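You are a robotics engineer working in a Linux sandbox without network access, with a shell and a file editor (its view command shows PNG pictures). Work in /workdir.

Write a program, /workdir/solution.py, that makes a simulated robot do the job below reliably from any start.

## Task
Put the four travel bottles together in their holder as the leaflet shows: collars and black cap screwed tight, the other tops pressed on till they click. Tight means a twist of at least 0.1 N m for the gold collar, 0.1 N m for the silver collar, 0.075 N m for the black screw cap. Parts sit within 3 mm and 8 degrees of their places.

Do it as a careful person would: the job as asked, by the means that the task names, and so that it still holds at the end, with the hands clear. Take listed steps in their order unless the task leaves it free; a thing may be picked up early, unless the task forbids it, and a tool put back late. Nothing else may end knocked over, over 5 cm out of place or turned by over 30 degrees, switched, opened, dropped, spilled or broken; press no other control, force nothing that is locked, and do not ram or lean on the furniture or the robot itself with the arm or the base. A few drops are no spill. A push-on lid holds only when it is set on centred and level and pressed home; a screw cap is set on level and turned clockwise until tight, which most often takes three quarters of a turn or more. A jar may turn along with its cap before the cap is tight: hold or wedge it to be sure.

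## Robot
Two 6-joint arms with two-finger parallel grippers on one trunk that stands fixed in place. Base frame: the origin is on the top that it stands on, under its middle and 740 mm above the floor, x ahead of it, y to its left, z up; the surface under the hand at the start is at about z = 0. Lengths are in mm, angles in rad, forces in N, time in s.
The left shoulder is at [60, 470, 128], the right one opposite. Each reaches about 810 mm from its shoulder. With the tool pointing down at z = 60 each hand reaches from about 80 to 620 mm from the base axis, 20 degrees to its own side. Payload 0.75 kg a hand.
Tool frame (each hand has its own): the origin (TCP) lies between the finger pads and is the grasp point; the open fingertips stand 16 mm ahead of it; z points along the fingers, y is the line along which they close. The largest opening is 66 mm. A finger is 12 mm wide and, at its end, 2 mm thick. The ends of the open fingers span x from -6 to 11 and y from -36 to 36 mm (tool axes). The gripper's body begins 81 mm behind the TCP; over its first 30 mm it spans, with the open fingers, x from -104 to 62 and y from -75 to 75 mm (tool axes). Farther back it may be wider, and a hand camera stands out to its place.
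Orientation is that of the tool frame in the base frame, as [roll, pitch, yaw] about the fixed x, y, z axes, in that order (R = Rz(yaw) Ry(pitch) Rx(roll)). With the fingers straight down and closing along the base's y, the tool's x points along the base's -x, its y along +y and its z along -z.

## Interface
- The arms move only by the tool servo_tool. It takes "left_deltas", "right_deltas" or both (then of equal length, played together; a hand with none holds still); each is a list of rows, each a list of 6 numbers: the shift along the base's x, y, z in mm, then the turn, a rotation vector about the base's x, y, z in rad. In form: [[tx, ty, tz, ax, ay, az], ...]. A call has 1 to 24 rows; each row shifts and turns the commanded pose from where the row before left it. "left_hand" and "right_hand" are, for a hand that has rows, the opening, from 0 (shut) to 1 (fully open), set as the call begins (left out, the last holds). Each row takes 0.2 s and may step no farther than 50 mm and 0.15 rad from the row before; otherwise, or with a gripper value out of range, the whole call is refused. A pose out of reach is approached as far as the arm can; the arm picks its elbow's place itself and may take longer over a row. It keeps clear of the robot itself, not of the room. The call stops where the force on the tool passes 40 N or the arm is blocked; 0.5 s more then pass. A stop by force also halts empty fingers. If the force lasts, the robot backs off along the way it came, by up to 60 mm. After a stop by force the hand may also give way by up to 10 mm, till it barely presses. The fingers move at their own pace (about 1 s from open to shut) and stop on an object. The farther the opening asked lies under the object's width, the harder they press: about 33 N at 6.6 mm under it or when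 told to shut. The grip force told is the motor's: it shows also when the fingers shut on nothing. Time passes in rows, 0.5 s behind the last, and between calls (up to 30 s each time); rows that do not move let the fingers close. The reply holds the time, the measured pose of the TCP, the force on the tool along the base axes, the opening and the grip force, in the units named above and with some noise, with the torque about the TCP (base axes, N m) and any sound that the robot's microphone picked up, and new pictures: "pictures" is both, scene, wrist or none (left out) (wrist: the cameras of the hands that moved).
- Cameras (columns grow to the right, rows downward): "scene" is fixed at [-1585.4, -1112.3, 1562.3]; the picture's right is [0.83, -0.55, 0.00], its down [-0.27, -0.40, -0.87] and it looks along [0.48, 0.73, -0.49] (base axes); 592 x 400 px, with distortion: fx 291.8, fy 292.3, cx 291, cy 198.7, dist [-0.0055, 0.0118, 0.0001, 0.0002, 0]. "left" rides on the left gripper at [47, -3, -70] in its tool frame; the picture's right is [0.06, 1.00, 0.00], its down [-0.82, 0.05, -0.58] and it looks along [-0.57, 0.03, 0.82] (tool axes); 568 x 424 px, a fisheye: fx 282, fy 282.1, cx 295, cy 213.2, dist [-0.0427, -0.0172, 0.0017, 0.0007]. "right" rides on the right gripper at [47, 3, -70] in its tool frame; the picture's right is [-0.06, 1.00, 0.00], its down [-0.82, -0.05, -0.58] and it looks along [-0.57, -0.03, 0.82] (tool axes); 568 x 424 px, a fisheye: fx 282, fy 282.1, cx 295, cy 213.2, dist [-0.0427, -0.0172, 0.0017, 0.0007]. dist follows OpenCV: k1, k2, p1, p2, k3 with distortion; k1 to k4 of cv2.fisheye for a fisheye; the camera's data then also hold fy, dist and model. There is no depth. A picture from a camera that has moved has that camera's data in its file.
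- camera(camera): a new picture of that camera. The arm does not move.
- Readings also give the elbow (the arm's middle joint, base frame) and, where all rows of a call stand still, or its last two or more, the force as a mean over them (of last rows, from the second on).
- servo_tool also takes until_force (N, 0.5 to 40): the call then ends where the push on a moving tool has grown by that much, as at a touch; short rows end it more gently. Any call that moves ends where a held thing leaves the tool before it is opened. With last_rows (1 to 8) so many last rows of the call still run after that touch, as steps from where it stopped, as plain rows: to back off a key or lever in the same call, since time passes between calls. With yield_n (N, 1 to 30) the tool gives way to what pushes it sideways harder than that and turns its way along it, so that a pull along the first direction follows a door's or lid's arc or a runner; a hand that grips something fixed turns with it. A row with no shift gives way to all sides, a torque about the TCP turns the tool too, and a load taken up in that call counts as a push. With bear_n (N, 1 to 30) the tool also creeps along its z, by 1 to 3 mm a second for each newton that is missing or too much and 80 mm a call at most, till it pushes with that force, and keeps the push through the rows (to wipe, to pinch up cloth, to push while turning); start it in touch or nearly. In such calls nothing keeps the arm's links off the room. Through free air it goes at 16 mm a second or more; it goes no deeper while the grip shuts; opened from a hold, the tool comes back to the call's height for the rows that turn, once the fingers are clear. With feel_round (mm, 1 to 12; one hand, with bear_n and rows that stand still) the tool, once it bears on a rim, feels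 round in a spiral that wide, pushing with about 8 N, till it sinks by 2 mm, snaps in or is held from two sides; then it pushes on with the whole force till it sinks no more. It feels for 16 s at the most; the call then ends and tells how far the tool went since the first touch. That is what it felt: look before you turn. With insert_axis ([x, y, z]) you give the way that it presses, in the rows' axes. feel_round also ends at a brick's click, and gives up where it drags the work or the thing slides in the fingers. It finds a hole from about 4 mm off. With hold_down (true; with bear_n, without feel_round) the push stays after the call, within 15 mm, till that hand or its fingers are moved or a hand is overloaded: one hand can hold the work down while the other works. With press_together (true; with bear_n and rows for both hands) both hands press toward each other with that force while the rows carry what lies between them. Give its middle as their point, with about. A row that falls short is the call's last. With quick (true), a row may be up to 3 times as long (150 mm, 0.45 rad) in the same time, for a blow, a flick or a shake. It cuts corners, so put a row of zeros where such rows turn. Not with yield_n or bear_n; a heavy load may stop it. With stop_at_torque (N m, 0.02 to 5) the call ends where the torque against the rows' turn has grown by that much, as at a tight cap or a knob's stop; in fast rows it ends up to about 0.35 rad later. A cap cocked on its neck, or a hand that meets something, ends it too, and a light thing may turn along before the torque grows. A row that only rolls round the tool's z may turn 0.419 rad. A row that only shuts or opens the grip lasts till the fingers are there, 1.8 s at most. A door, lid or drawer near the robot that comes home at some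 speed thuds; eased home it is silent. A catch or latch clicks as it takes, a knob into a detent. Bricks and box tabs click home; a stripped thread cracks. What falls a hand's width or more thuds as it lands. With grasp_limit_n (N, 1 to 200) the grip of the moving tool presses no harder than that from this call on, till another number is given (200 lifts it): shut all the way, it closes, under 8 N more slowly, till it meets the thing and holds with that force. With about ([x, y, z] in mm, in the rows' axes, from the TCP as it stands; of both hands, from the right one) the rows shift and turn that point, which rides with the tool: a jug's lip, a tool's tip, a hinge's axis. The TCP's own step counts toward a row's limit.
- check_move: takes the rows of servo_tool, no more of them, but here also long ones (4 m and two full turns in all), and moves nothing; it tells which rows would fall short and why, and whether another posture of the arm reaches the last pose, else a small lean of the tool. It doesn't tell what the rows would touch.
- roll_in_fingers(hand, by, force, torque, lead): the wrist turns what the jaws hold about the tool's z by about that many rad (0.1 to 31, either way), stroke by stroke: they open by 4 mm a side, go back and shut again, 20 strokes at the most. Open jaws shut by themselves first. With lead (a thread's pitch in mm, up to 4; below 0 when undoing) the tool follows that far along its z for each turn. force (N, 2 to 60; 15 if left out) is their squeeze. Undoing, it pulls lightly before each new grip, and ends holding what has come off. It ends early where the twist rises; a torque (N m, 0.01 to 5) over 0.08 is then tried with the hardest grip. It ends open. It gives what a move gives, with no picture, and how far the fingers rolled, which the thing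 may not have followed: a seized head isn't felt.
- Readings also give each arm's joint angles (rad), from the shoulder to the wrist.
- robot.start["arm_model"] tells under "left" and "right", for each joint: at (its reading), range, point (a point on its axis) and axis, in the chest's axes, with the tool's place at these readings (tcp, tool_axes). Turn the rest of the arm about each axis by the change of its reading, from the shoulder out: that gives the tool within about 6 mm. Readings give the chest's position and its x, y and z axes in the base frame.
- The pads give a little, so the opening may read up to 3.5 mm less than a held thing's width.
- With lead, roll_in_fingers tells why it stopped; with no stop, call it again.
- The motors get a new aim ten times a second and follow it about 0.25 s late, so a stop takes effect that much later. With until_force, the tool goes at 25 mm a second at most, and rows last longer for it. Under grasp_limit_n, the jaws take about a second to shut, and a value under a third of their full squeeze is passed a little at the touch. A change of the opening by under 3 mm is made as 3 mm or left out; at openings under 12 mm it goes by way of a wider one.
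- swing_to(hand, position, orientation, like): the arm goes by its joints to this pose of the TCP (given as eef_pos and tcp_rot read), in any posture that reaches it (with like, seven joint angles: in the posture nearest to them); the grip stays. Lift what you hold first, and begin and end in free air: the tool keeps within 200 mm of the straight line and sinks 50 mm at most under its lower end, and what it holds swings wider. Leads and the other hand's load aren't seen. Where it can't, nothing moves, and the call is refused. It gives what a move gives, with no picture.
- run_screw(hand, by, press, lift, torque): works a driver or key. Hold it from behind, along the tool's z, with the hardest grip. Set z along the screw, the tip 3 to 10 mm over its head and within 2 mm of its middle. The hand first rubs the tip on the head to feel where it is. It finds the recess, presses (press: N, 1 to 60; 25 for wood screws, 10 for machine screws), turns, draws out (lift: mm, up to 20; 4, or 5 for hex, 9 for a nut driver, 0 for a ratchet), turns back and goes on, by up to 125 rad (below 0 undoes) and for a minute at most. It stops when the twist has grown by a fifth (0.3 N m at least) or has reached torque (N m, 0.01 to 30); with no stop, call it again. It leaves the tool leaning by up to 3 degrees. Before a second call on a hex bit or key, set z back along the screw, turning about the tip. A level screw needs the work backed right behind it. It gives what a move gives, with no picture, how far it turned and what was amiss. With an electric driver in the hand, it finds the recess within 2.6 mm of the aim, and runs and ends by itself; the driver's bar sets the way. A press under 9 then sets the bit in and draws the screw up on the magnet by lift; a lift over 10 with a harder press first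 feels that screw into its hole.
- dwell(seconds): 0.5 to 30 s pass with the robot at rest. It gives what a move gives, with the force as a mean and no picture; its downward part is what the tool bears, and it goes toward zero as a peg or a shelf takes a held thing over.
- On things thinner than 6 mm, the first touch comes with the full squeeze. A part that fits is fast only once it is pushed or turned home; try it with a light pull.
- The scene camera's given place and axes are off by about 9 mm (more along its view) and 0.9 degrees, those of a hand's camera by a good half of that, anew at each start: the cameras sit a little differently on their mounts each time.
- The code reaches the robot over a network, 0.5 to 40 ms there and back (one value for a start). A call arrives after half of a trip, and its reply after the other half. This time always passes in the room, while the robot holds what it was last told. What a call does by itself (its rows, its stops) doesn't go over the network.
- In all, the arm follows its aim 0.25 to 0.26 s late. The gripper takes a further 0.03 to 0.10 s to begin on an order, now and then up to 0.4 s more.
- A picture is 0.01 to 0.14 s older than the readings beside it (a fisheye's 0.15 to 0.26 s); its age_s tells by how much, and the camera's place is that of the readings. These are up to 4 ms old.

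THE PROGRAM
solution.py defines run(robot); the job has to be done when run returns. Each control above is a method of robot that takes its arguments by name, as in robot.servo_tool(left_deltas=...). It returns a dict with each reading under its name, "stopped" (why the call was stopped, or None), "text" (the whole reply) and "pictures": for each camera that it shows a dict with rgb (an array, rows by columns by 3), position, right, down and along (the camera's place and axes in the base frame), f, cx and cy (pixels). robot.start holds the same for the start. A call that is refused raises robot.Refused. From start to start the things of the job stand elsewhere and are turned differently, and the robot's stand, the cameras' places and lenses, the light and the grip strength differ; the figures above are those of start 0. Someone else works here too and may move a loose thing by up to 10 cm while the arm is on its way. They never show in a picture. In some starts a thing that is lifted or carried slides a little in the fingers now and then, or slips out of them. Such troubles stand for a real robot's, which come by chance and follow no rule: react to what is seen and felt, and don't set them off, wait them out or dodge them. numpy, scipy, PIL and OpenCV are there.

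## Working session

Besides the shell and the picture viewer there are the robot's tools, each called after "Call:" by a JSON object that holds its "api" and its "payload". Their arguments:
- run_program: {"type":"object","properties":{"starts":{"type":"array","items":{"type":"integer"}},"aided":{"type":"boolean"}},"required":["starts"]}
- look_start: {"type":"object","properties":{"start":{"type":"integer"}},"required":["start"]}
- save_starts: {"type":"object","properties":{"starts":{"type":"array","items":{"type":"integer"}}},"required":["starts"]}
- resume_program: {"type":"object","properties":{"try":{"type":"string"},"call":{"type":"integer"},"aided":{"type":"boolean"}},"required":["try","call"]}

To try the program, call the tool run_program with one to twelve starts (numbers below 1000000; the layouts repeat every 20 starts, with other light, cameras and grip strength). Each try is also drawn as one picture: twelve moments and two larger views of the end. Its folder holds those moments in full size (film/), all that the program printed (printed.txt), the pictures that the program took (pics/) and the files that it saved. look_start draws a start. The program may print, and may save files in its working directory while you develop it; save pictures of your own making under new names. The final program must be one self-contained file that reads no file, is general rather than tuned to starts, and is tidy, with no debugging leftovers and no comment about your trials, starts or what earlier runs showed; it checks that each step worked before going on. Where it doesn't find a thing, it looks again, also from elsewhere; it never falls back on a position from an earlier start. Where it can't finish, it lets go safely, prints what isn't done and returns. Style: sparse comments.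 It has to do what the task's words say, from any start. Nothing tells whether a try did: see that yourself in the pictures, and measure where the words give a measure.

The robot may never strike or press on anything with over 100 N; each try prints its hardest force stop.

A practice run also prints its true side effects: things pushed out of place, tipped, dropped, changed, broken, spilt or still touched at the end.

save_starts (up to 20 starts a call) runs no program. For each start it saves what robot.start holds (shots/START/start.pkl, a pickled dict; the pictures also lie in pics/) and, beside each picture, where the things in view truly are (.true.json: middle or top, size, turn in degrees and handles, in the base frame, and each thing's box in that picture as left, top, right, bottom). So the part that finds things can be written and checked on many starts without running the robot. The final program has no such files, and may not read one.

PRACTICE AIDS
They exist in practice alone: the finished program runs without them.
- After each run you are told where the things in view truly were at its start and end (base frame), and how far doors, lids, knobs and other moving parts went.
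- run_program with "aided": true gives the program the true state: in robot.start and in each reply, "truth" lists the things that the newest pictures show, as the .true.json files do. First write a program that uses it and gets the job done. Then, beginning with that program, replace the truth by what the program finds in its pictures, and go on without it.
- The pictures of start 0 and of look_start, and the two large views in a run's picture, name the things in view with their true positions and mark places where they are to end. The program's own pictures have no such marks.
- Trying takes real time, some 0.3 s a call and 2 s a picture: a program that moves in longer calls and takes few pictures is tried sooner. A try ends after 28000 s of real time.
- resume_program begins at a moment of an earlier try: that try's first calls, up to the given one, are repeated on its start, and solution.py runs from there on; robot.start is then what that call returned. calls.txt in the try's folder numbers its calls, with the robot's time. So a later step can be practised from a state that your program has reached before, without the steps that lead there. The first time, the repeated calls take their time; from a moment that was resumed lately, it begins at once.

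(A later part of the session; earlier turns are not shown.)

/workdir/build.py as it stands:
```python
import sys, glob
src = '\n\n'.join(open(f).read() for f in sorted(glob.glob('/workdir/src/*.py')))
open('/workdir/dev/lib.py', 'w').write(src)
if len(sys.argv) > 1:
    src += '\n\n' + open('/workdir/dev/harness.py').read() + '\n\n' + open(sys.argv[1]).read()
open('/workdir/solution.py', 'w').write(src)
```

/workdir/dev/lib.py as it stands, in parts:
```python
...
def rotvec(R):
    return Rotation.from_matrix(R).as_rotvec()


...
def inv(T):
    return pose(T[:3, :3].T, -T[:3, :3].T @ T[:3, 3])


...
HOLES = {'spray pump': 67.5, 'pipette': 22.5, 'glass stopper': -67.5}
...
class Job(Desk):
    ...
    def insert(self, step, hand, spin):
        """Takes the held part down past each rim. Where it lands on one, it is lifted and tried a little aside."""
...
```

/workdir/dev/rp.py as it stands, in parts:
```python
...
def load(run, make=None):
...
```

View /workdir/start0/pics/000_right.png

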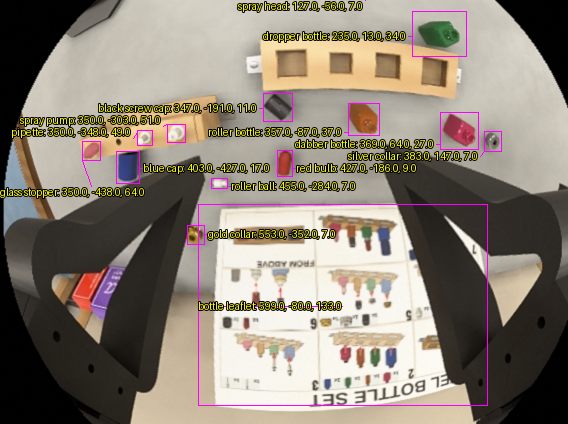

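```bash
cd /workdir && cat dev/rp.py dev/show.py /tmp/a.py; ls runs | tr '\n' ' '; ls runs/014_start0; cat shots/0/pics/000_scene.true.json | head -c 5000
```

```text
import sys, json, time, pickle; sys.path.insert(0,'/workdir/dev')
from lib import *
import lib
from sheet import calls, pics, zoom
np.set_printoptions(precision=2,suppress=True,linewidth=220)
class Fake:
    def __init__(s,start): s.start=start
def load(run, make=None):
    import os
    if os.path.exists(f'/workdir/runs/{run}/log.pkl'):
        d=pickle.load(open(f'/workdir/runs/{run}/log.pkl','rb')); R=[d['start']]+[e['r'] for e in d['log']]; off=-1
    else: R=[c[2] for c in calls(run)]; off=0
    link=Link(Fake(R[0]))
    B=make() if make else [Body('holder',HOLDER),Body('rack',RACK),Body('leaflet',LEAFLET)]+[Body(n,s) for n,s in SHAPES.items()]
    sc=Scene(link,B); V=[]; truth={}
    for i,r in enumerate(R):
        if 'time_s' in r: link.reply=r
        for t in r.get('truth') or []: truth.setdefault(t['name'],t)
        for h,p in r.get('pictures',{}).items():
            if h!='scene': v=sc.view(h,p); v.idx=i+off; v.truth={t['name']:t for t in r.get('truth') or []}; V.append(v)
    return sc,V,{b.name:b for b in B},truth
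def draw(sc,view,bodies,z=3,box=None,gamma=1,fits=(),pad=14):
    pts=[]
    for b in bodies:
        if b.T is None: continue
        T=sc.relative(view,b)[0]; pts.append(outline(view.lens,b.shape,T,[] if b.shape is JAWS else sc.others(view,b),b.hand==view.h)[0])
    pts=np.vstack(pts+[np.zeros((0,2))]); pts=np.array([567,423])-pts
    if box is None: box=(0,0,568,424)
    elif np.isscalar(box):
        c=(pts.min(0)+pts.max(0))/2 if len(pts) else np.array([284,212]); size=int(min(424,max(30,np.ptp(pts,axis=0).max()+2*pad))) if len(pts) else 424
        x=int(np.clip(c[0]-size/2,0,568-size)); y=int(np.clip(c[1]-size/2,0,424-size)); z=box/size; box=(x,y,x+size,y+size)
    im=zoom(dict(rgb=view.rgb),box,z,gamma,grid=0)
    for p in (pts-box[:2]+.5)*z-.5: cv2.circle(im,tuple((p*16).astype(int)),16,(0,255,0),-1,cv2.LINE_AA,4)
    cv2.putText(im,f'{view.idx}{view.h[0]}',(2,12),0,.45,(0,255,255),1)
    return im
def tile(ims,path,cols):
    h,w=max(i.shape[0] for i in ims),max(i.shape[1] for i in ims)
    ims=[cv2.copyMakeBorder(i,0,h-i.shape[0],0,w-i.shape[1],0) for i in ims]
    while len(ims)%cols: ims.append(ims[0]*0)
    cv2.imwrite(path,np.vstack([np.hstack(ims[k:k+cols]) for k in range(0,len(ims),cols)]))
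def anchor(sc,V,B,verbose=False,jaws=True):
    holder=B['holder']; found=[]
    for v in V:
        s=Search(sc,[v]); score,T,scale=s.fixture(holder,(.92,1,1.08))
        if score<.3: 
            if verbose: print(v.idx,'score %.2f'%score)
            continue
        C=s.cameras[0]; T=shifted(T,(C[:3,3]-T[:3,3]-26*UP)*(1-1/scale)); G=inv(C)@T
        f=Fit(v.lens,v.image(),HOLDER,G,spread(5,3),sc.others(v))
        if verbose: print(v.idx,'score %.2f'%score,T[:2,3],scale,'q %.2f n %d'%(f.quality,f.count))
        if f.quality>.6 and f.count>100: found.append((v,holder,f))
    sc.put(holder,pose(p=[*np.median([(sc.camera(v)[0]@f.T)[:2,3] for v,b,f in found],0),0]),spread((50,50,0),(0,0,5)))
    if jaws:
      for h in HANDS:
        for v in [v for v in V if v.h==h and v.openings[h]>65][:3]:
            T,H=sc.relative(v,sc.jaws[h]); f=sc.fit(v,v.image(),sc.jaws[h])
            if verbose: print('jaws',h,'q %.2f'%f.quality,f.count,twist_to(T,f.T)*[1,1,1,57,57,57])
            if f.quality>.5: sc.absorb(v,sc.jaws[h],f)
    P=sc.P.copy()
    for v,b,f in found:
        soft=np.linalg.inv(np.eye(6)+f.information@spread(1,1.5)); f.information,f.pull=soft@f.information,soft@f.pull; sc.absorb(v,b,f)
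    for k in range(2):
        found=[(v,holder,sc.fit(v,v.image(),holder,spread(1,.3))) for v in V]
        found=[x for x in found if x[2].quality>.6 and x[2].count>60]
        sc.P=P.copy()
        for v,b,f in found: sc.absorb(v,b,f)
    return found
from scipy.spatial import cKDTree
def shape_rates(make,p,free,eps=.01):
    base=make(p); E=base.edges; out=[]
    for k in free:
        q=np.array(p,float); q[k]+=eps; F=make(q).edges
        key=lambda X:np.c_[X[:,:3],3*abs(X[:,3:6])]
        j=cKDTree(key(F)).query(key(E))[1]; d=F[j,:3]-E[:,:3]; d-=F[j,3:6]*(d*F[j,3:6]).sum(1)[:,None]
        d[norm(d)>5*eps]=0; out.append(d/eps)
    return base,np.stack(out,-1)
def fit_rows(view,shape,f,others):
    uv,n,J,rows,inner=outline(view.lens,shape,f.T,others)
    assert len(rows)==len(f.rows)
    return J,rows,inner,n
def draw_fit(view,f,size=560,gamma=1,pad=10):
    uv=np.array([567,423])-f.uv; c=(uv.min(0)+uv.max(0))/2; s=int(min(424,max(30,np.ptp(uv,axis=0).max()+2*pad)))
    x=int(np.clip(c[0]-s/2,0,568-s)); y=int(np.clip(c[1]-s/2,0,424-s)); z=size/s
    im=zoom(dict(rgb=view.rgb),(x,y,x+s,y+s),z,gamma,grid=0)
    for p,g in zip((uv-(x,y)+.5)*z-.5,f.found): cv2.circle(im,tuple((p*16).astype(int)),18,(0,255,0) if g>.4 else (0,0,255),-1,cv2.LINE_AA,4)
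    cv2.putText(im,f'{view.idx}{view.h[0]} q{f.quality:.2f}',(2,12),0,.45,(0,255,255),1)
    return im
def load2(run):
    S=[]
    import os
    if os.path.exists(f'/workdir/runs/{run}/log.pkl'):
        d=pickle.load(open(f'/workdir/runs/{run}/log.pkl','rb')); R=[d['start']]+[e['r'] for e in d['log']]; off=-1
    else: R=[c[2] for c in calls(run)]; off=0
    link=Link(Fake(R[0])); sg=Sight(link); sc=sg.scene; V=[]; truth={}
    for i,r in enumerate(R):
        if 'time_s' in r: link.reply=r
        for t in r.get('truth') or []: truth.setdefault(t['name'],t)
        for h,p in r.get('pictures',{}).items():
            if h!='scene': v=sc.view(h,p); v.idx=i+off; v.truth={t['name']:t for t in r.get('truth') or []}; V.append(v)
    return sg,V,truth
def looks(run):
    out=[]
    with open(f'/workdir/runs/{run}/looks.pkl','rb') as f:
        while True:
            try: out.append(pickle.load(f))
            except Exception: break
    return out
def set_state(sc,L):
    sc.x=L[3].copy(); sc.seen_from=dict(L[4])
    for b,(T,h) in zip(sc.bodies,L[5]): b.T,b.hand=T,h
"""show.py run idx,idx,... size cols [names] [pad]: overlays of the noted state"""
import sys; sys.path.insert(0,'/workdir/dev')
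from rp import *
ims=[]
for run,ids in zip(sys.argv[1].split('+'),sys.argv[2].split('+')):
    sg,V,tr=load2(run); sc=sg.scene; byi={(v.idx,v.h):v for v in V}; LL=looks(run); B={b.name:b for b in sc.bodies}
    for i in map(int,ids.split(',')):
        L=[L for L in LL if L[0]==i]; v=[v for v in V if v.idx==i][0]
        if not L: ims.append(zoom(dict(rgb=v.rgb),(150,90,410,350),int(sys.argv[3])/260,.8,grid=0)); continue
        L=L[-1]; set_state(sc,L); names=(sys.argv[5] if len(sys.argv)>5 and sys.argv[5] else L[2]).split(',')
        ims.append(draw(sc,byi[L[0],L[1]],[B[n] for n in names if n in B],box=int(sys.argv[3]),pad=int(sys.argv[6]) if len(sys.argv)>6 else 25,gamma=.8))
tile(ims,'/tmp/o.png',int(sys.argv[4]))
import sys; sys.path.insert(0,'/workdir/dev')
from rp import *
for s in sys.argv[1:]:
    sg,V,tr=load2(f'007_start{s}'); t=time.time()
    print(s,sg.calibrate(V),sg.find_fixtures(V),'%.1fs'%(time.time()-t),end=' ')
    if sg.rack.T is not None: print('rack',apply(sg.rack.T,[0,67.5,0])[:2]-tr['spray pump']['centre'][:2],end=' ')
    if sg.leaflet.T is not None: print('leaf',apply(sg.leaflet.T,[96.5,0,0])[:2]-tr['bottle leaflet']['centre'][:2],np.degrees(rotvec(sg.leaflet.T[:3,:3])[2]).round(1),tr['bottle leaflet']['yaw']+90)
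    for n,y in HOLES.items():
        p=sg.parts[n]; sg.scene.put_on(p,sg.rack,pose(p=[0,y,tr[n]['foot_top_z'][0]]),spread(.5,1))
    se=Search(sg.scene,V)
    for n,p in sg.parts.items():
        if n in HOLES: continue
        t=time.time(); ok=sg.find(p,se,[p.usual])
        if not ok: print('   ',n,'NOT FOUND'); continue
        ax=p.T[:3,2] if p.usual else p.T[:3,0]; dy=(np.degrees(np.arctan2(ax[1],ax[0]))-tr[n]['yaw'])
        print('    %-16s %.2f'%(n,p.score),p.middle-tr[n]['centre'],'%.0f'%((dy+45)%90-45 if p.square else dy%360 if p.usual else 0),'%.1fs'%(time.time()-t))
    pickle.dump((sg,V,tr),open(f'/tmp/sg{s}.pkl','wb'))
002_start0 003_start0 004_start0 004_start2 004_start7 005_start0 006_start0 007_start0 007_start1 007_start2 007_start3 007_start4 007_start5 007_start6 007_start7 007_start8 007_start9 008_start0 008_start11 008_start14 008_start2 009_start0 009_start14 010_start0 010_start14 011_start0 012_start0 013_start0 014_start0 014_start14 calls.pkl
calls.txt
ctl.txt
film
film.png
looks.pkl
out.txt
pics
printed.txt
solution.py
{"time_s": 0.0, "things": [{"name": "spray bottle", "centre": [425.0, -16.0, 37.0], "size": [36.0, 36.0, 74.0], "yaw": 166.0, "tilt": 0, "foot_top_z": [0.0, 74.0], "box": [415, 233, 422, 242]}, {"name": "dropper bottle", "centre": [235.0, 13.0, 34.0], "size": [30.0, 30.0, 68.0], "yaw": 124.0, "tilt": 0, "foot_top_z": [0.0, 68.0], "box": [398, 239, 403, 248]}, {"name": "roller bottle", "centre": [357.0, -87.0, 37.0], "size": [24.0, 24.0, 74.0], "yaw": -92.0, "tilt": 0, "foot_top_z": [0.0, 74.0], "box": [418, 240, 423, 248]}, {"name": "dabber bottle", "centre": [369.0, 64.0, 27.0], "size": [32.0, 32.0, 54.0], "yaw": -19.0, "tilt": 0, "foot_top_z": [0.0, 54.0], "box": [403, 233, 409, 239]}, {"name": "spray pump", "centre": [350.0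, -303.0, 51.0], "size": [18.0, 18.0, 86.0], "yaw": -90.0, "tilt": 0, "foot_top_z": [8.0, 94.0]}, {"name": "pipette", "centre": [350.0, -348.0, 49.0], "size": [15.0, 15.0, 74.0], "yaw": -90.0, "tilt": 0, "foot_top_z": [12.0, 86.0]}, {"name": "gold collar", "centre": [553.0, -352.0, 7.0], "size": [33.0, 33.0, 14.0], "yaw": 139.0, "tilt": 0, "foot_top_z": [0.0, 14.0]}, {"name": "spray head", "centre": [127.0, -56.0, 7.0], "size": [14.0, 14.0, 14.0], "yaw": -122.0, "tilt": 0, "foot_top_z": [0.0, 14.0]}, {"name": "blue cap", "centre": [403.0, -427.0, 17.0], "size": [34.0, 34.0, 46.0], "yaw": 68.0, "tilt": 90, "foot_top_z": [-5.0, 39.0]}, {"name": "silver collar", "centre": [383.0, 147.0, 7.0], "size": [24.0, 24.0, 14.0], "yaw": -143.0, "tilt": 0, "foot_top_z": [0.0, 14.0]}, {"name": "red bulb", "centre": [427.0, -186.0, 9.0], "size": [18.0, 18.0, 33.0], "yaw": -10.0, "tilt": 88, "foot_top_z": [-1.0, 19.0]}, {"name": "roller ball", "centre": [455.0, -284.0, 7.0], "size": [14.0, 14.0, 23.0], "yaw": -92.0, "tilt": 90, "foot_top_z": [0.0, 14.0]}, {"name": "black screw cap", "centre": [347.0, -191.0, 11.0], "size": [22.0, 22.0, 30.0], "yaw": -135.0, "tilt": 90, "foot_top_z": [0.0, 22.0]}, {"name": "glass stopper", "centre": [350.0, -438.0, 64.0], "size": [18.0, 18.0, 72.0], "yaw": -90.0, "tilt": 0, "foot_top_z": [28.0, 100.0]}, {"name": "bottle leaflet", "centre": [599.0, -80.0, 133.0], "size": [420.0, 193.0, 265.0], "yaw": -90.0, "tilt": 0, "foot_top_z": [0.0, 265.0], "box": [410, 200, 472, 253]}]}
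```

```bash
cd /workdir && grep -v "  see " runs/014_start0/out.txt | cut -c1-190 | sed -n 60,175p
```

```text
[158 290s] short 1.4 F[2 1 8] M[-0.15  0.13  0.05] op 16.6 32N
[159 292s]   push 8 True [-0.2 -0.2 -0.7] F[ 3  3 15] M[-0.08  0.11 -0.02] op 16.6 33N (290 -170 z21 yaw-31 tilt1) (289 -170 z8 yaw0 tilt0) 
[160 294s]   push 14 True [ 0.4  0.2 -0. ] F[ 2  2 20] M[-0.14  0.04 -0.1 ] op 16.6 33N (290 -170 z21 yaw-31 tilt1) (289 -170 z8 yaw0 tilt0) 
   TEXT 161 heard: snap
[161 296s]   push 20 True [-0.1 -0.7 -0.8] F[ 0  1 21] M[ 0.1  -0.16 -0.06] op 16.6 33N (289 -170 z20 yaw-31 tilt1) (289 -170 z8 yaw0 tilt0) 
[162 297s]   push 26 True [0. 0. 0.] F[ 2  3 28] M[-0.02 -0.06 -0.05] op 16.6 33N (289 -170 z20 yaw-31 tilt0) (289 -170 z8 yaw0 tilt0) 
[163 299s]   push 31 True [ 0.   0.1 -1.3] F[ 3  4 32] M[ 0.21 -0.18 -0.01] op 16.6 33N (289 -170 z20 yaw-31 tilt0) (289 -170 z8 yaw0 tilt0) 
[166 304s] done [0. 0. 0.] (289 -170 z20 yaw-31 tilt0) (289 -170 z8 yaw0 tilt0)
[166 304s] gold collar plan 0.22 right 15 0.1s (553 -352 z0 yaw139 tilt0)
[171 314s] held F[ 0  0 -6] M[ 0.1  -0.12 -0.09] op 25.6 33N in hand [0.7 0.  0.4] [-0.07  0.22  0.02]
[175 323s]   peck gate 35 0 at (0.5 -0.1) z 29.9 turn [-0.1  0.7  0. ] F[1 1 4] M[-0.13  0.1  -0.01] op 25.6 33N
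[177 326s]   peck gate 13 0 at (0.0 -1.1) z 8.1 turn [-0.   0.7  0.1] F[0 0 4] M[-0.13  0.08  0.12] op 25.6 33N
[178 327s] short 7.2 F[3 6 8] M[-0.2   0.06  0.05] op 25.6 33N
[181 330s] rests [0.36 0.56 5.81] (290 9 z78 yaw-161 tilt0) (290 9 z8 yaw180 tilt0)
[189 343s]   turn 0.69 z -0.7 lead 13 F[ 5  7 11] M[-0.25 -0.06  0.11] op 25.6 18N (290 10 z77 yaw159 tilt0) (290 10 z8 yaw178 tilt0) 
[190 344s]   turn 1.37 z -0.7 lead 14 F[ 5  8 11] M[-0.28  0.09  0.12] op 25.6 18N (290 10 z77 yaw120 tilt0) (290 10 z8 yaw178 tilt0) 
[191 346s]   turn 2.06 z -0.7 lead 9 F[-2 -4  5] M[-0.04 -0.03  0.15] op 25.6 17N (290 10 z76 yaw80 tilt0) (290 10 z8 yaw178 tilt0) 
[192 347s]   turn 2.70 z -1.3 lead 9 F[-2 -5  5] M[ 0.02 -0.08  0.15] op 25.6 17N (290 10 z76 yaw44 tilt0) (290 10 z8 yaw178 tilt0) 
[201 367s]   turn 3.39 z -0.2 lead 9 F[0 0 7] M[-0.16  0.01  0.14] op 26.6 13N (290 10 z76 yaw4 tilt0) (290 10 z8 yaw178 tilt0) 
[202 369s]   turn 4.08 z -0.2 lead 7 F[-2 -4  5] M[0.   0.   0.13] op 26.6 12N (290 10 z76 yaw-36 tilt0) (290 10 z8 yaw178 tilt0) 
[203 370s]   turn 4.77 z -1.3 lead 11 F[4 6 8] M[-0.07  0.1   0.14] op 26.6 13N (290 10 z75 yaw-75 tilt0) (290 10 z8 yaw178 tilt0) 
[204 372s]   turn 5.47 z -2.0 lead 5 F[-2 -6  5] M[ 0.05 -0.01  0.12] op 26.6 13N (290 10 z75 yaw-115 tilt0) (290 10 z8 yaw178 tilt0) 
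[205 373s]   turn 6.15 z -2.4 lead 13 F[ -5 -12   5] M[ 0.14 -0.01  0.12] op 26.6 13N (290 10 z75 yaw-154 tilt0) (290 10 z8 yaw178 tilt0) 
[206 375s]   turn 6.84 z -3.1 lead 12 F[ 0 -4  6] M[ 0.12 -0.06  0.13] op 26.6 13N (290 10 z74 yaw166 tilt0) (290 10 z8 yaw178 tilt0) 
[207 376s]   turn 7.53 z -3.1 lead 9 F[ 4  4 12] M[-0.07  0.06  0.15] op 26.6 12N (290 10 z74 yaw127 tilt0) (290 10 z8 yaw178 tilt1) 
[208 378s]   turn 8.22 z -4.6 lead 7 F[ 3  5 12] M[-0.16 -0.07  0.12] op 26.6 12N (290 11 z74 yaw87 tilt1) (290 10 z8 yaw178 tilt1) 
[217 397s]   turn 8.91 z -3.1 lead 13 F[-3 -8  5] M[ 0.16 -0.09  0.14] op 25.9 13N (290 10 z73 yaw48 tilt0) (290 10 z8 yaw178 tilt0) 
[218 399s]   turn 9.60 z -4.0 lead 8 F[-4 -9  2] M[ 0.15 -0.03  0.3 ] op 25.6 16N (290 10 z73 yaw14 tilt0) (290 10 z8 yaw178 tilt0) 
[219 401s]   turn 10.30 z -3.6 lead 8 F[ 3  1 15] M[-0.3   0.19  0.32] op 23.0 16N (290 13 z73 yaw15 tilt3) (290 11 z8 yaw179 tilt3) 
[220 403s]   turn 10.98 z -1.7 lead 14 F[-2  0 15] M[0.01 0.01 0.23] op 14.4 13N (291 16 z72 yaw15 tilt6) (291 13 z8 yaw180 tilt6) 
   STOP 221 servo_tool stopped in row 5 (right hand): the held thing left the tool; the commanded pose is now the measured one
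[221 404s]   turn 11.55 z -4.4 lead -0 F[0 1 0] M[ 0.08  0.03 -0.16] op 0.0 26N (293 16 z73 yaw15 tilt6) (291 13 z8 yaw180 tilt6) 
[222 406s]   turn 12.23 z -5.1 lead 12 F[ 1  5 12] M[ 0.1  -0.11  0.12] op 0.0 26N (293 14 z73 yaw14 tilt5) (292 12 z8 yaw179 tilt5) 
[223 408s]   turn 12.92 z -8.3 lead 14 F[ 1  6 10] M[-0.11 -0.05  0.15] op 0.0 26N (292 10 z73 yaw14 tilt2) (291 10 z8 yaw179 tilt2) 
[224 409s]   turn 13.60 z -17.4 lead 18 F[-2 -3  3] M[ 0.14 -0.01  0.11] op 0.0 25N (291 10 z73 yaw14 tilt1) (290 10 z8 yaw179 tilt1) 
[225 411s]   turn 13.80 z -27.2 lead 14 F[1 4 4] M[-0.13  0.    0.15] op 0.0 26N (295 10 z73 yaw15 tilt4) (292 10 z8 yaw180 tilt4) 
   STOP 236 servo_tool stopped in row 1 (right hand): the force on the tool passed its limit at 44 N (the readings are from after the stop); the commanded pose is now the measured one
[237 436s]   turn 14.49 z -29.7 lead 13 F[1 1 4] M[-0.1   0.03  0.17] op 22.0 0N (300 19 z72 yaw11 tilt12) (294 14 z8 yaw180 tilt12) 
[238 437s]   turn 15.18 z -36.3 lead 10 F[0 6 5] M[-0.11 -0.19  0.2 ] op 22.0 0N (299 17 z73 yaw11 tilt10) (294 13 z9 yaw180 tilt10) 
[239 439s]   turn 15.87 z -39.5 lead 12 F[0 6 7] M[-0.14 -0.23  0.21] op 22.0 0N (297 4 z72 yaw12 tilt9) (293 7 z8 yaw-179 tilt9) 
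[240 440s]   turn 16.56 z -46.3 lead 11 F[-1  1  3] M[-0.08 -0.03  0.17] op 22.0 0N (297 2 z72 yaw12 tilt10) (293 6 z8 yaw-179 tilt10) 
[241 442s]   turn 17.25 z -55.0 lead 9 F[0 4 3] M[-0.06 -0.07  0.11] op 22.0 0N (297 2 z72 yaw12 tilt10) (293 6 z8 yaw-179 tilt9) 
[242 443s]   turn 17.94 z -64.7 lead 10 F[-3 -7  1] M[0.17 0.02 0.07] op 22.0 0N (297 2 z72 yaw12 tilt9) (293 6 z8 yaw-179 tilt9) 
[243 445s]   turn 18.62 z -70.9 lead 15 F[-2 -2  3] M[-0.15  0.01  0.28] op 22.3 0N (297 2 z72 yaw12 tilt10) (293 6 z8 yaw-179 tilt10) 
[246 450s] done [-0.  0.  0.] (296 2 z73 yaw12 tilt9) (293 6 z8 yaw-179 tilt9)
[246 450s] silver collar plan 0.62 left 15 0.2s (383 147 z0 yaw-143 tilt0)
[248 459s] TROUBLE not where it was
[248 459s] black screw cap plan inf None None 0.0s (347 -191 z0 yaw-135 tilt90)
[248 459s] spray head plan 0.33 left 0 0.2s (127 -56 z0 yaw-122 tilt0)
[256 474s] held F[ 0 -1 -5] M[-0.09 -0.05  0.04] op 13.0 33N in hand [-1.18 -0.01 -0.18] [ 0.   -0.14 -0.  ]
[265 486s]   peck gate 7 0 at (1.6 -0.4) z 6.3 turn [ 0.7 -0.5  0.3] F[ 0 -1 10] M[ 0.25 -0.04  0.06] op 13.0 33N
[268 489s]   peck gate 7 1 at (1.8 0.3) z 6.0 turn [ 0.6 -0.4  0.3] F[ 4 -8 12] M[ 0.28 -0.12 -0.04] op 13.0 33N
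[273 495s]   peck gate 7 2 at (1.9 0.0) z 5.2 turn [ 0.9 -0.4  0.2] F[  8 -13   2] M[ 0.2  -0.01  0.07] op 13.0 33N
[275 498s]   peck gate 7 3 at (1.2 -0.1) z 4.3 turn [ 1.  -0.3  0. ] F[ 4 -9 10] M[ 0.27 -0.11  0.04] op 13.0 34N
[278 501s]   peck gate 7 4 at (1.8 1.5) z 5.1 turn [0.2 0.1 0.1] F[ 5 -9  5] M[ 0.15 -0.01 -0.06] op 13.0 33N
[281 505s]   peck gate 7 5 at (2.5 -1.1) z 4.8 turn [ 1.  -0.5  0.4] F[ 4 -6 10] M[ 0.05 -0.04 -0.08] op 13.0 33N
[284 508s]   peck gate 7 6 at (2.9 0.4) z 5.0 turn [0.5 0.2 0.1] F[ 1 -2  2] M[-0.02 -0.15 -0.13] op 13.0 32N
[289 514s]   peck gate 7 7 at (-0.5 -0.4) z 4.1 turn [0.1 0.4 0.1] F[ 4 -9 11] M[ 0.31 -0.1  -0.05] op 13.0 33N
[292 518s]   peck gate 7 8 at (2.9 0.8) z 5.1 turn [0.1 0.6 0.2] F[ 0 -1  8] M[ 0.25 -0.07 -0.05] op 13.0 33N
[300 526s]   peck gate 7 9 at (0.5 -0.9) z 5.3 turn [0.6 0.6 0.1] F[  9 -15   4] M[0.1  0.11 0.1 ] op 13.0 33N
[303 530s]   peck gate 7 10 at (3.0 -0.7) z 3.7 turn [0.4 0.2 0.1] F[ 4 -9 11] M[ 0.27 -0.15 -0.05] op 13.0 33N
[304 531s] short 4.2 F[ 4 -8 12] M[ 0.29 -0.14  0.08] op 13.0 33N
[305 532s]   push 8 True [ 1.4  1.7 -0.8] F[ 0 -1 12] M[-0.05 -0.07  0.06] op 13.0 33N (292 2 z104 yaw-152 tilt1) (291 8 z8 yaw-180 tilt5) 
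[306 534s]   push 14 True [ 1.3  2.7 -1.4] F[ 0 -4 19] M[ 0.3 -0.1  0.1] op 13.0 33N (294 5 z103 yaw-153 tilt3) (291 9 z8 yaw-180 tilt3) 
   TEXT 307 heard: snap
[307 536s]   push 20 True [ 0.8  2.9 -2.6] F[-3  1 21] M[ 0.06 -0.25  0.05] op 13.0 33N (295 9 z99 yaw-154 tilt5) (292 10 z8 yaw-180 tilt3) 
[308 538s]   push 26 True [ 0.1  0.2 -0.9] F[-1 -4 28] M[ 0.29 -0.24  0.02] op 13.0 33N (295 9 z99 yaw-154 tilt6) (292 10 z8 yaw180 tilt3) 
[309 539s]   push 31 True [-3.7 -0.1 -5.3] F[-4  2 28] M[ 0.11 -0.42  0.  ] op 13.0 33N (291 9 z98 yaw-152 tilt7) (290 10 z8 yaw-180 tilt1) 
[312 543s] done [ 0.08  1.19 -2.51] (291 10 z98 yaw-152 tilt7) (291 10 z8 yaw-180 tilt0)
[312 543s] red bulb plan 3.12 right -60 0.0s (427 -186 z-1 yaw-10 tilt88)
[318 558s] held F[-1  0 -7] M[ 0.12 -0.1   0.  ] op 15.8 15N in hand [-0.02  0.03  0.49] [-0.03  0.2  -0.05]
[322 570s]   peck gate 12 0 at (0.4 -1.1) z 9.7 turn [-0.1  0.3 -0.1] F[0 2 5] M[-0.2   0.09 -0.02] op 16.9 17N
[324 572s]   peck gate 12 1 at (0.4 -0.3) z 6.4 turn [-0.2  0.5 -0.1] F[0 2 4] M[-0.17  0.05 -0.05] op 16.9 17N
[325 573s] short 1.5 F[0 2 5] M[-0.15  0.13 -0.05] op 16.9 17N
[328 578s] rests [0.1  0.44 2.42] (290 -53 z83 yaw150 tilt0) (289 -55 z8 yaw90 tilt0)
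[333 590s]   push 8 True [ 0.4  0.2 -0. ] F[-2 -3 12] M[ 0.16 -0.13 -0.03] op 16.6 33N (290 -53 z82 yaw150 tilt0) (289 -55 z8 yaw90 tilt0) 
   TEXT 334 heard: snap
[334 591s]   push 14 True [-0.1 -0.1 -1.1] F[ 2  3 18] M[-0.09  0.02 -0.05] op 16.6 33N (290 -53 z81 yaw150 tilt0) (289 -55 z8 yaw90 tilt0) 
[335 593s]   push 20 True [ 0.2 -0.4  0.2] F[ 0  0 24] M[-0.12  0.03 -0.04] op 16.6 32N (290 -53 z81 yaw150 tilt0) (289 -55 z8 yaw90 tilt0) 
[336 595s]   push 26 True [-0.3  0.6 -1.2] F[ 3  5 30] M[0.04 0.09 0.05] op 16.2 33N (290 -53 z81 yaw150 tilt0) (289 -55 z8 yaw90 tilt0) 
[337 596s]   push 31 True [ 0.1 -0.2 -2.1] F[-1 -3 30] M[ 0.21 -0.04  0.11] op 16.2 33N (290 -53 z81 yaw150 tilt0) (289 -55 z8 yaw90 tilt0) 
[340 601s] done [-0.01  0.24  2.46] (290 -53 z81 yaw150 tilt0) (289 -55 z8 yaw90 tilt0)
[340 601s] blue cap plan inf None None 0.0s (403 -427 z-5 yaw68 tilt90)
cpu 15.540931825000001
```

```bash
cd /workdir && python build.py && (python /tmp/a.py 0 1 2 3 4 > /tmp/a0.txt 2>&1 & python /tmp/a.py 5 7 8 9 6 > /tmp/a1.txt 2>&1; wait; cat /tmp/a0.txt /tmp/a1.txt | cut -c1-110)
```

```text
0 True True 6.1s rack [0.32 5.27] leaf [4.5 5. ] 0.0 0.0
    spray bottle     0.96 [ 0.5   4.42 -0.03] 0 0.6s
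    dropper bottle   0.94 [-0.07  3.37 -0.02] -0 0.4s
    roller bottle    0.91 [ 0.62  3.92 -0.02] 1 0.4s
    dabber bottle    0.94 [-0.7   4.04 -0.04] 0 0.4s
    blue cap         0.88 [ 0.99  4.12 -0.24] 90 0.5s
    gold collar      0.68 [0.03 5.04 0.12] 0 0.3s
    red bulb         0.94 [-0.31  4.35 -0.05] 180 0.5s
    black screw cap  0.93 [-0.45  4.75 -0.07] 1 0.8s
    silver collar    0.53 [-354.48  216.52    0.14] 0 0.4s
    spray head       0.83 [ 1.37  5.98 -0.05] 0 0.5s
    roller ball      0.86 [-0.19  4.85 -0.12] 1 0.8s
1 True True 6.5s rack [-1.1  -2.11] leaf [ 3.5 -6. ] 0.0 1.0
    spray bottle     0.96 [ 3.65 -1.92 -0.02] -1 0.8s
    dropper bottle   0.95 [ 6.14 -1.7  -0.01] -0 0.4s
    roller bottle    0.93 [ 4.17 -3.77 -0.03] -1 0.5s
    dabber bottle    0.87 [-0.2  -0.7   0.02] -1 0.4s
    blue cap         0.92 [ 1.63 -4.97 -0.3 ] 359 0.6s
    gold collar      0.76 [-0.1  -2.01  0.13] 0 0.3s
    red bulb         0.95 [ 4.73 -1.84 -0.04] 180 1.1s
    black screw cap  0.85 [-2.63 -1.23 -0.05] 179 0.9s
    silver collar NOT FOUND
    spray head       0.76 [-0.38 -0.01 -0.04] 0 0.4s
    roller ball      0.90 [-1.13 -3.11 -0.12] 359 0.9s
2 True True 6.7s rack [-10.52  -2.61] leaf [ 0.26 -2.73] -4.0 -3.0
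    spray bottle     0.91 [-7.32 -2.26 -0.02] 0 0.6s
    dropper bottle   0.95 [-9.23 -2.   -0.  ] -0 0.4s
    roller bottle    0.94 [-4.89 -4.41 -0.01] -1 0.5s
    dabber bottle    0.94 [-5.71 -3.06 -0.01] -1 0.4s
    blue cap         0.89 [-10.39  -4.12  -0.25] 179 0.5s
    gold collar      0.90 [-12.04  -4.68   0.14] 0 0.3s
    red bulb         0.94 [-7.78 -4.43 -0.07] 179 0.8s
    black screw cap  0.94 [-10.26  -4.29  -0.06] 360 1.1s
    silver collar    0.90 [-8.05 -3.25  0.11] 0 0.5s
    spray head       0.90 [-11.59  -3.54  -0.06] 0 0.5s
    roller ball      0.83 [-10.63  -3.4   -0.13] 358 1.1s
3 True True 6.7s rack [-4.12  2.08] leaf [-1.74  0.27] -4.0 -5.0
    spray bottle     0.94 [-5.83  0.24 -0.02] 0 0.8s
    dropper bottle   0.92 [-4.53  0.58 -0.05] 0 0.4s
    roller bottle    0.94 [-6.7   0.62  0.01] 0 0.4s
    dabber bottle    0.87 [-5.03 -0.92 -0.  ] 1 0.4s
    blue cap         0.94 [-2.88  0.02 -0.23] 180 0.5s
    gold collar      0.91 [-3.09 -0.2   0.12] 0 0.3s
    red bulb         0.88 [-5.59  0.25 -0.05] 180 1.1s
    black screw cap  0.95 [-4.13  0.53 -0.07] 0 1.2s
    silver collar    0.92 [-4.31 -0.01  0.13] 0 0.5s
    spray head       0.95 [-4.14  0.4  -0.05] 0 0.6s
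    roller ball      0.82 [-2.65  0.24 -0.1 ] 360 1.0s
4 True True 6.0s rack [-0.14  4.79] leaf [1.5 5. ] 0.0 0.0
    spray bottle     0.93 [-3.15  2.42 -0.03] -0 0.8s
    dropper bottle   0.94 [-0.67  2.24 -0.02] 0 0.4s
    roller bottle    0.93 [-3.82  2.72 -0.05] 0 0.6s
    dabber bottle    0.94 [-2.95  1.62 -0.05] 0 0.4s
    blue cap         0.92 [-0.53  2.78 -0.23] 180 0.5s
    gold collar      0.52 [-0.82 -0.16  0.08] 0 0.3s
    red bulb         0.86 [-3.38  3.5  -0.07] 180 1.1s
    black screw cap  0.94 [ 0.18  2.82 -0.04] 180 1.2s
    silver collar    0.86 [-0.87  3.2   0.15] 0 0.5s
    spray head       0.94 [-0.24  3.93 -0.06] 0 0.5s
    roller ball      0.82 [-0.94  2.01 -0.12] 3 0.8s
5 True True 6.2s rack [5.24 1.8 ] leaf [9.44 0.37] 2.0 3.0
    spray bottle     0.95 [ 4.43  0.38 -0.02] -1 0.8s
    dropper bottle   0.94 [ 4.34  1.04 -0.02] 1 0.4s
    roller bottle    0.91 [2.8  1.32 0.  ] -0 0.3s
    dabber bottle    0.95 [ 4.84 -0.34 -0.01] 1 0.4s
    blue cap         0.93 [ 4.72  0.1  -0.24] 360 0.5s
    gold collar      0.70 [5.23 0.17 0.14] 0 0.3s
    red bulb         0.95 [ 3.8   1.19 -0.05] 180 0.7s
    black screw cap  0.94 [ 5.82  1.81 -0.07] 180 1.1s
    silver collar    0.94 [3.67 2.04 0.15] 0 0.5s
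    spray head       0.65 [ 5.3   0.71 -0.03] 0 0.5s
    roller ball      0.82 [ 5.65 -0.57 -0.13] 360 0.8s
7 True True 6.2s rack [2.72 1.78] leaf [6.56 8.43] 8.0 7.0
    spray bottle     0.95 [2.47 1.11 0.01] -0 0.7s
    dropper bottle   0.94 [ 3.82  1.16 -0.  ] 0 0.4s
    roller bottle    0.78 [ 2.76  1.3  -0.04] 0 0.4s
    dabber bottle    0.91 [ 3.74  1.1  -0.03] 1 0.4s
    blue cap         0.92 [ 4.05  1.63 -0.25] 90 0.5s
    gold collar      0.69 [3.43 1.3  0.13] 0 0.3s
    red bulb         0.91 [ 3.51  1.79 -0.08] 181 0.7s
    black screw cap  0.86 [ 3.39  0.33 -0.08] 0 1.0s
    silver collar    0.91 [4.02 0.57 0.12] 0 0.5s
    spray head       0.73 [ 4.05  0.78 -0.04] 0 0.5s
    roller ball      0.88 [ 3.91  0.92 -0.14] 1 0.8s
8 True True 6.2s rack [-2.16  2.04] leaf [2.44 5.63] -2.0 -1.0
    spray bottle     0.95 [-0.58  1.37  0.  ] -0 0.9s
    dropper bottle   0.79 [0.51 1.38 0.01] 0 0.4s
    roller bottle    0.88 [-0.78  0.13 -0.07] -0 0.4s
    dabber bottle    0.95 [-0.6   0.88 -0.03] 0 0.4s
    blue cap         0.92 [-1.96  0.22 -0.21] 180 0.5s
    gold collar      0.93 [-1.17  0.55  0.11] 0 0.3s
    red bulb         0.94 [-0.06  1.04 -0.06] 180 1.1s
    black screw cap  0.92 [-1.83  0.63 -0.06] 0 0.8s
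    silver collar    0.46 [-265.55 -716.99    0.16] 0 0.5s
    spray head       0.93 [-1.76  1.05 -0.03] 0 0.5s
    roller ball      0.87 [-1.44  0.2  -0.09] 358 1.0s
9 True True 6.3s rack [-4.4   3.65] leaf [-0.74  3.27] -4.0 -4.0
    spray bottle     0.95 [-5.    1.72 -0.03] 0 0.9s
    dropper bottle   0.94 [-4.4   2.12 -0.02] -0 0.5s
    roller bottle    0.92 [-4.51  2.35 -0.04] 0 0.4s
    dabber bottle    0.95 [-4.85  2.43 -0.02] 1 0.4s
    blue cap         0.92 [-4.8   1.86 -0.26] 0 0.6s
    gold collar      0.77 [-7.08  2.58  0.12] 0 0.3s
    red bulb         0.94 [-4.75  2.1  -0.07] 180 1.2s
    black screw cap  0.91 [-4.    1.53 -0.07] 0 1.0s
    silver collar    0.53 [-319.32 -316.43    0.1 ] 0 0.5s
    spray head       0.52 [269.89 -75.08  -0.04] 0 0.5s
    roller ball      0.84 [-3.31  2.1  -0.15] 2 0.7s
6 True False 5.7s Traceback (most recent call last):
  File "/tmp/a.py", line 9, in <module>
    p=sg.parts[n]; sg.scene.put_on(p,sg.rack,pose(p=[0,y,tr[n]['foot_top_z'][0]]),spread(.5,1))
                   ~~~~~~~~~~~~~~~^^^^^^^^^^^^^^^^^^^^^^^^^^^^^^^^^^^^^^^^^^^^^^^^^^^^^^^^^^^^^
  File "/workdir/dev/lib.py", line 629, in put_on
    J = carry_over(parent.T[:3, :3] @ T[:3, 3]) @ self.placed(parent)[1]
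                   ~~~~~~~~^^^^^^^^
TypeError: 'NoneType' object is not subscriptable
```

```bash
cd /workdir && cat > /tmp/b.py <<'E'
import sys; sys.path.insert(0,'/workdir/dev')
from rp import *
for s in (0,1,2,3,4,5,7,8,9):
    sg,V,tr=pickle.load(open(f'/tmp/sg{s}.pkl','rb'))
    H=sg.holder.T; print(s,H[:2,3],np.degrees(rotvec(H[:3,:3])[2]).round(1),'rack',(inv(H)@sg.rack.T)[:2,3],np.degrees(rotvec(sg.rack.T[:3,:3])[2]).round(1),'leaf',(inv(H)@sg.leaflet.T)[:2,3],tr['spray pump']['yaw'],tr['bottle leaflet']['yaw'])
for s in range(20):
    t={x['name']:x for x in json.load(open(f'shots/{s}/pics/000_scene.true.json'))['things']}
    print(s,len(t),t['spray pump']['centre'][:2],t['spray pump']['yaw'],t['bottle leaflet']['centre'][:2],t['bottle leaflet']['yaw'],' '.join('%s(%d,%d)'%(n.split()[0][:3]+n.split()[-1][:3],*x['centre'][:2]) for n,x in t.items() if n not in HOLES and 'leaf' not in n))
E
python /tmp/b.py
```

```text
0 [289.46 -75.62] 0.2 rack [  59.27 -289.88] 0.2 leaf [217.54  -0.2 ] -90.0 -90.0
1 [291.58  66.82] -0.6 rack [  59.96 -289.33] -0.6 leaf [219.4  -85.34] -90.0 -89.0
2 [231.81  17.6 ] -0.6 rack [  59.86 -290.31] -0.4 leaf [211.39  83.44] -90.0 -93.0
3 [285.75  69.91] 0.2 rack [  60.14 -289.09] 0.3 leaf [203.2  -13.63] -90.0 -95.0
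4 [288.47  72.51] 0.4 rack [  59.95 -289.03] 0.5 leaf [215.54   1.15] -90.0 -90.0
5 [295.   -29.07] 0.2 rack [  59.89 -289.85] 0.3 leaf [190.86 -43.54] -90.0 -87.0
7 [293.27 -29.24] 0.1 rack [  59.53 -290.06] 0.2 leaf [192.78  28.92] -90.0 -83.0
8 [288.98 -29.05] -0.2 rack [  59.95 -289.54] -0.1 leaf [140.01   2.49] -90.0 -91.0
9 [285.8   71.52] 0.1 rack [  60.29 -289.14] 0.2 leaf [197.18 -11.95] -90.0 -94.0
0 15 [350.0, -303.0] -90.0 [599.0, -80.0] -90.0 sprbot(425,-16) drobot(235,13) rolbot(357,-87) dabbot(369,64) golcol(553,-352) sprhea(127,-56) blucap(403,-427) silcol(383,147) redbul(427,-186) rolbal(455,-284) blacap(347,-191)
1 15 [350.0, -153.0] -90.0 [603.0, -15.0] -89.0 sprbot(237,236) drobot(324,422) rolbot(450,288) dabbot(144,-2) golcol(129,94) blucap(359,56) silcol(436,-53) redbul(295,356) rolbal(259,-166) blacap(125,-336) perbox(670,-340)
2 16 [300.0, -203.0] -90.0 [540.0, 95.0] -93.0 sprbot(124,193) drobot(123,-6) rolbot(375,295) dabbot(279,296) golcol(227,-419) sprhea(265,-333) blucap(176,-305) silcol(373,25) redbul(368,104) rolbal(173,-77) blacap(403,-162) perbox(620,-390)
3 15 [350.0, -153.0] -90.0 [587.0, 50.0] -95.0 sprbot(343,204) drobot(235,-44) rolbot(508,406) dabbot(97,148) golcol(448,-223) sprhea(439,-22) blucap(240,-188) silcol(378,37) redbul(442,397) rolbal(414,-235) blacap(382,104)
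4 14 [350.0, -153.0] -90.0 [599.0, 70.0] -90.0 sprbot(427,373) drobot(392,34) rolbot(237,369) dabbot(244,248) golcol(169,28) blucap(450,-90) silcol(340,-42) redbul(409,452) rolbal(217,-39) blacap(276,-333)
5 15 [350.0, -253.0] -90.0 [573.0, -69.0] -87.0 sprbot(395,60) drobot(187,201) rolbot(149,330) dabbot(193,26) golcol(170,-27) sprhea(177,-143) blucap(369,-156) silcol(306,243) redbul(247,181) rolbal(247,-352) blacap(496,-345)
6 15 [300.0, -303.0] -90.0 [518.0, 14.0] -86.0 sprbot(265,157) drobot(86,183) rolbot(304,-22) dabbot(301,44) golcol(344,-226) sprhea(292,-94) blucap(167,-215) silcol(311,229) redbul(355,-67) rolbal(174,-274) blacap(157,-10)
7 15 [350.0, -253.0] -90.0 [575.0, 5.0] -83.0 sprbot(295,356) drobot(353,4) rolbot(179,307) dabbot(239,-101) golcol(225,-354) sprhea(392,-303) blucap(387,-195) silcol(178,-95) redbul(239,102) rolbal(406,-94) blacap(239,-43)
8 15 [350.0, -253.0] -90.0 [523.0, -36.0] -91.0 sprbot(199,188) drobot(181,358) rolbot(237,64) dabbot(376,214) golcol(355,44) sprhea(220,-126) blucap(259,-253) silcol(421,311) redbul(317,166) rolbal(222,-102) blacap(183,-405)
9 15 [350.0, -153.0] -90.0 [580.0, 50.0] -94.0 sprbot(264,329) drobot(364,298) rolbot(413,318) dabbot(342,232) golcol(53,-141) sprhea(107,-185) blucap(369,51) silcol(419,130) redbul(212,227) rolbal(441,23) blacap(277,-231)
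10 15 [300.0, -153.0] -90.0 [549.0, 70.0] -90.0 sprbot(248,466) drobot(329,304) rolbot(333,59) dabbot(78,49) golcol(123,158) sprhea(397,-125) blucap(384,-260) silcol(401,343) redbul(272,274) rolbal(315,-88) blacap(138,-176)
11 15 [350.0, -203.0] -90.0 [602.0, 22.0] -91.0 sprbot(231,231) drobot(83,89) rolbot(472,44) dabbot(325,447) golcol(186,-67) sprhea(299,-326) blucap(421,-102) silcol(342,-38) redbul(342,45) rolbal(458,-197) blacap(172,-261)
12 16 [300.0, -303.0] -90.0 [549.0, -80.0] -90.0 sprbot(211,337) drobot(372,242) rolbot(324,101) dabbot(342,-55) golcol(374,-253) sprhea(389,-4) blucap(226,-489) silcol(337,36) redbul(156,-59) rolbal(287,-112) blacap(248,-270) perbox(620,-490)
13 15 [350.0, -203.0] -90.0 [563.0, 3.0] -92.0 sprbot(376,277) drobot(434,254) rolbot(99,130) dabbot(319,218) golcol(476,-310) sprhea(226,-337) blucap(104,7) silcol(352,31) redbul(159,31) rolbal(399,-94) blacap(361,-40)
14 16 [350.0, -253.0] -90.0 [599.0, -30.0] -90.0 sprbot(267,322) drobot(208,148) rolbot(396,-71) dabbot(352,63) golcol(255,-439) sprhea(354,-69) blucap(297,-291) silcol(312,201) redbul(358,305) rolbal(163,-169) blacap(201,-94) perbox(670,-440)
15 16 [350.0, -253.0] -90.0 [589.0, -81.0] -91.0 sprbot(208,336) drobot(143,102) rolbot(297,348) dabbot(190,25) golcol(120,-282) sprhea(363,-149) blucap(313,-504) silcol(339,-56) redbul(418,125) rolbal(439,-92) blacap(524,-367) perbox(670,-440)
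16 15 [350.0, -352.0] -90.0 [605.0, -50.0] -91.0 sprbot(268,240) drobot(208,-10) rolbot(254,63) dabbot(406,99) golcol(147,-103) sprhea(215,-497) blucap(200,-271) silcol(233,156) redbul(401,-54) rolbal(262,-370) blacap(380,-2)Traceback (most recent call last):
  File "/tmp/b.py", line 8, in <module>
    print(s,len(t),t['spray pump']['centre'][:2],t['spray pump']['yaw'],t['bottle leaflet']['centre'][:2],t['bottle leaflet']['yaw'],' '.join('%s(%d,%d)'%(n.split()[0][:3]+n.split()[-1][:3],*x['centre'][:2]) for n,x in t.items() if n not in HOLES and 'leaf' not in n))
                                                                        ~^^^^^^^^^^^^^^^^^^
KeyError: 'bottle leaflet'
```

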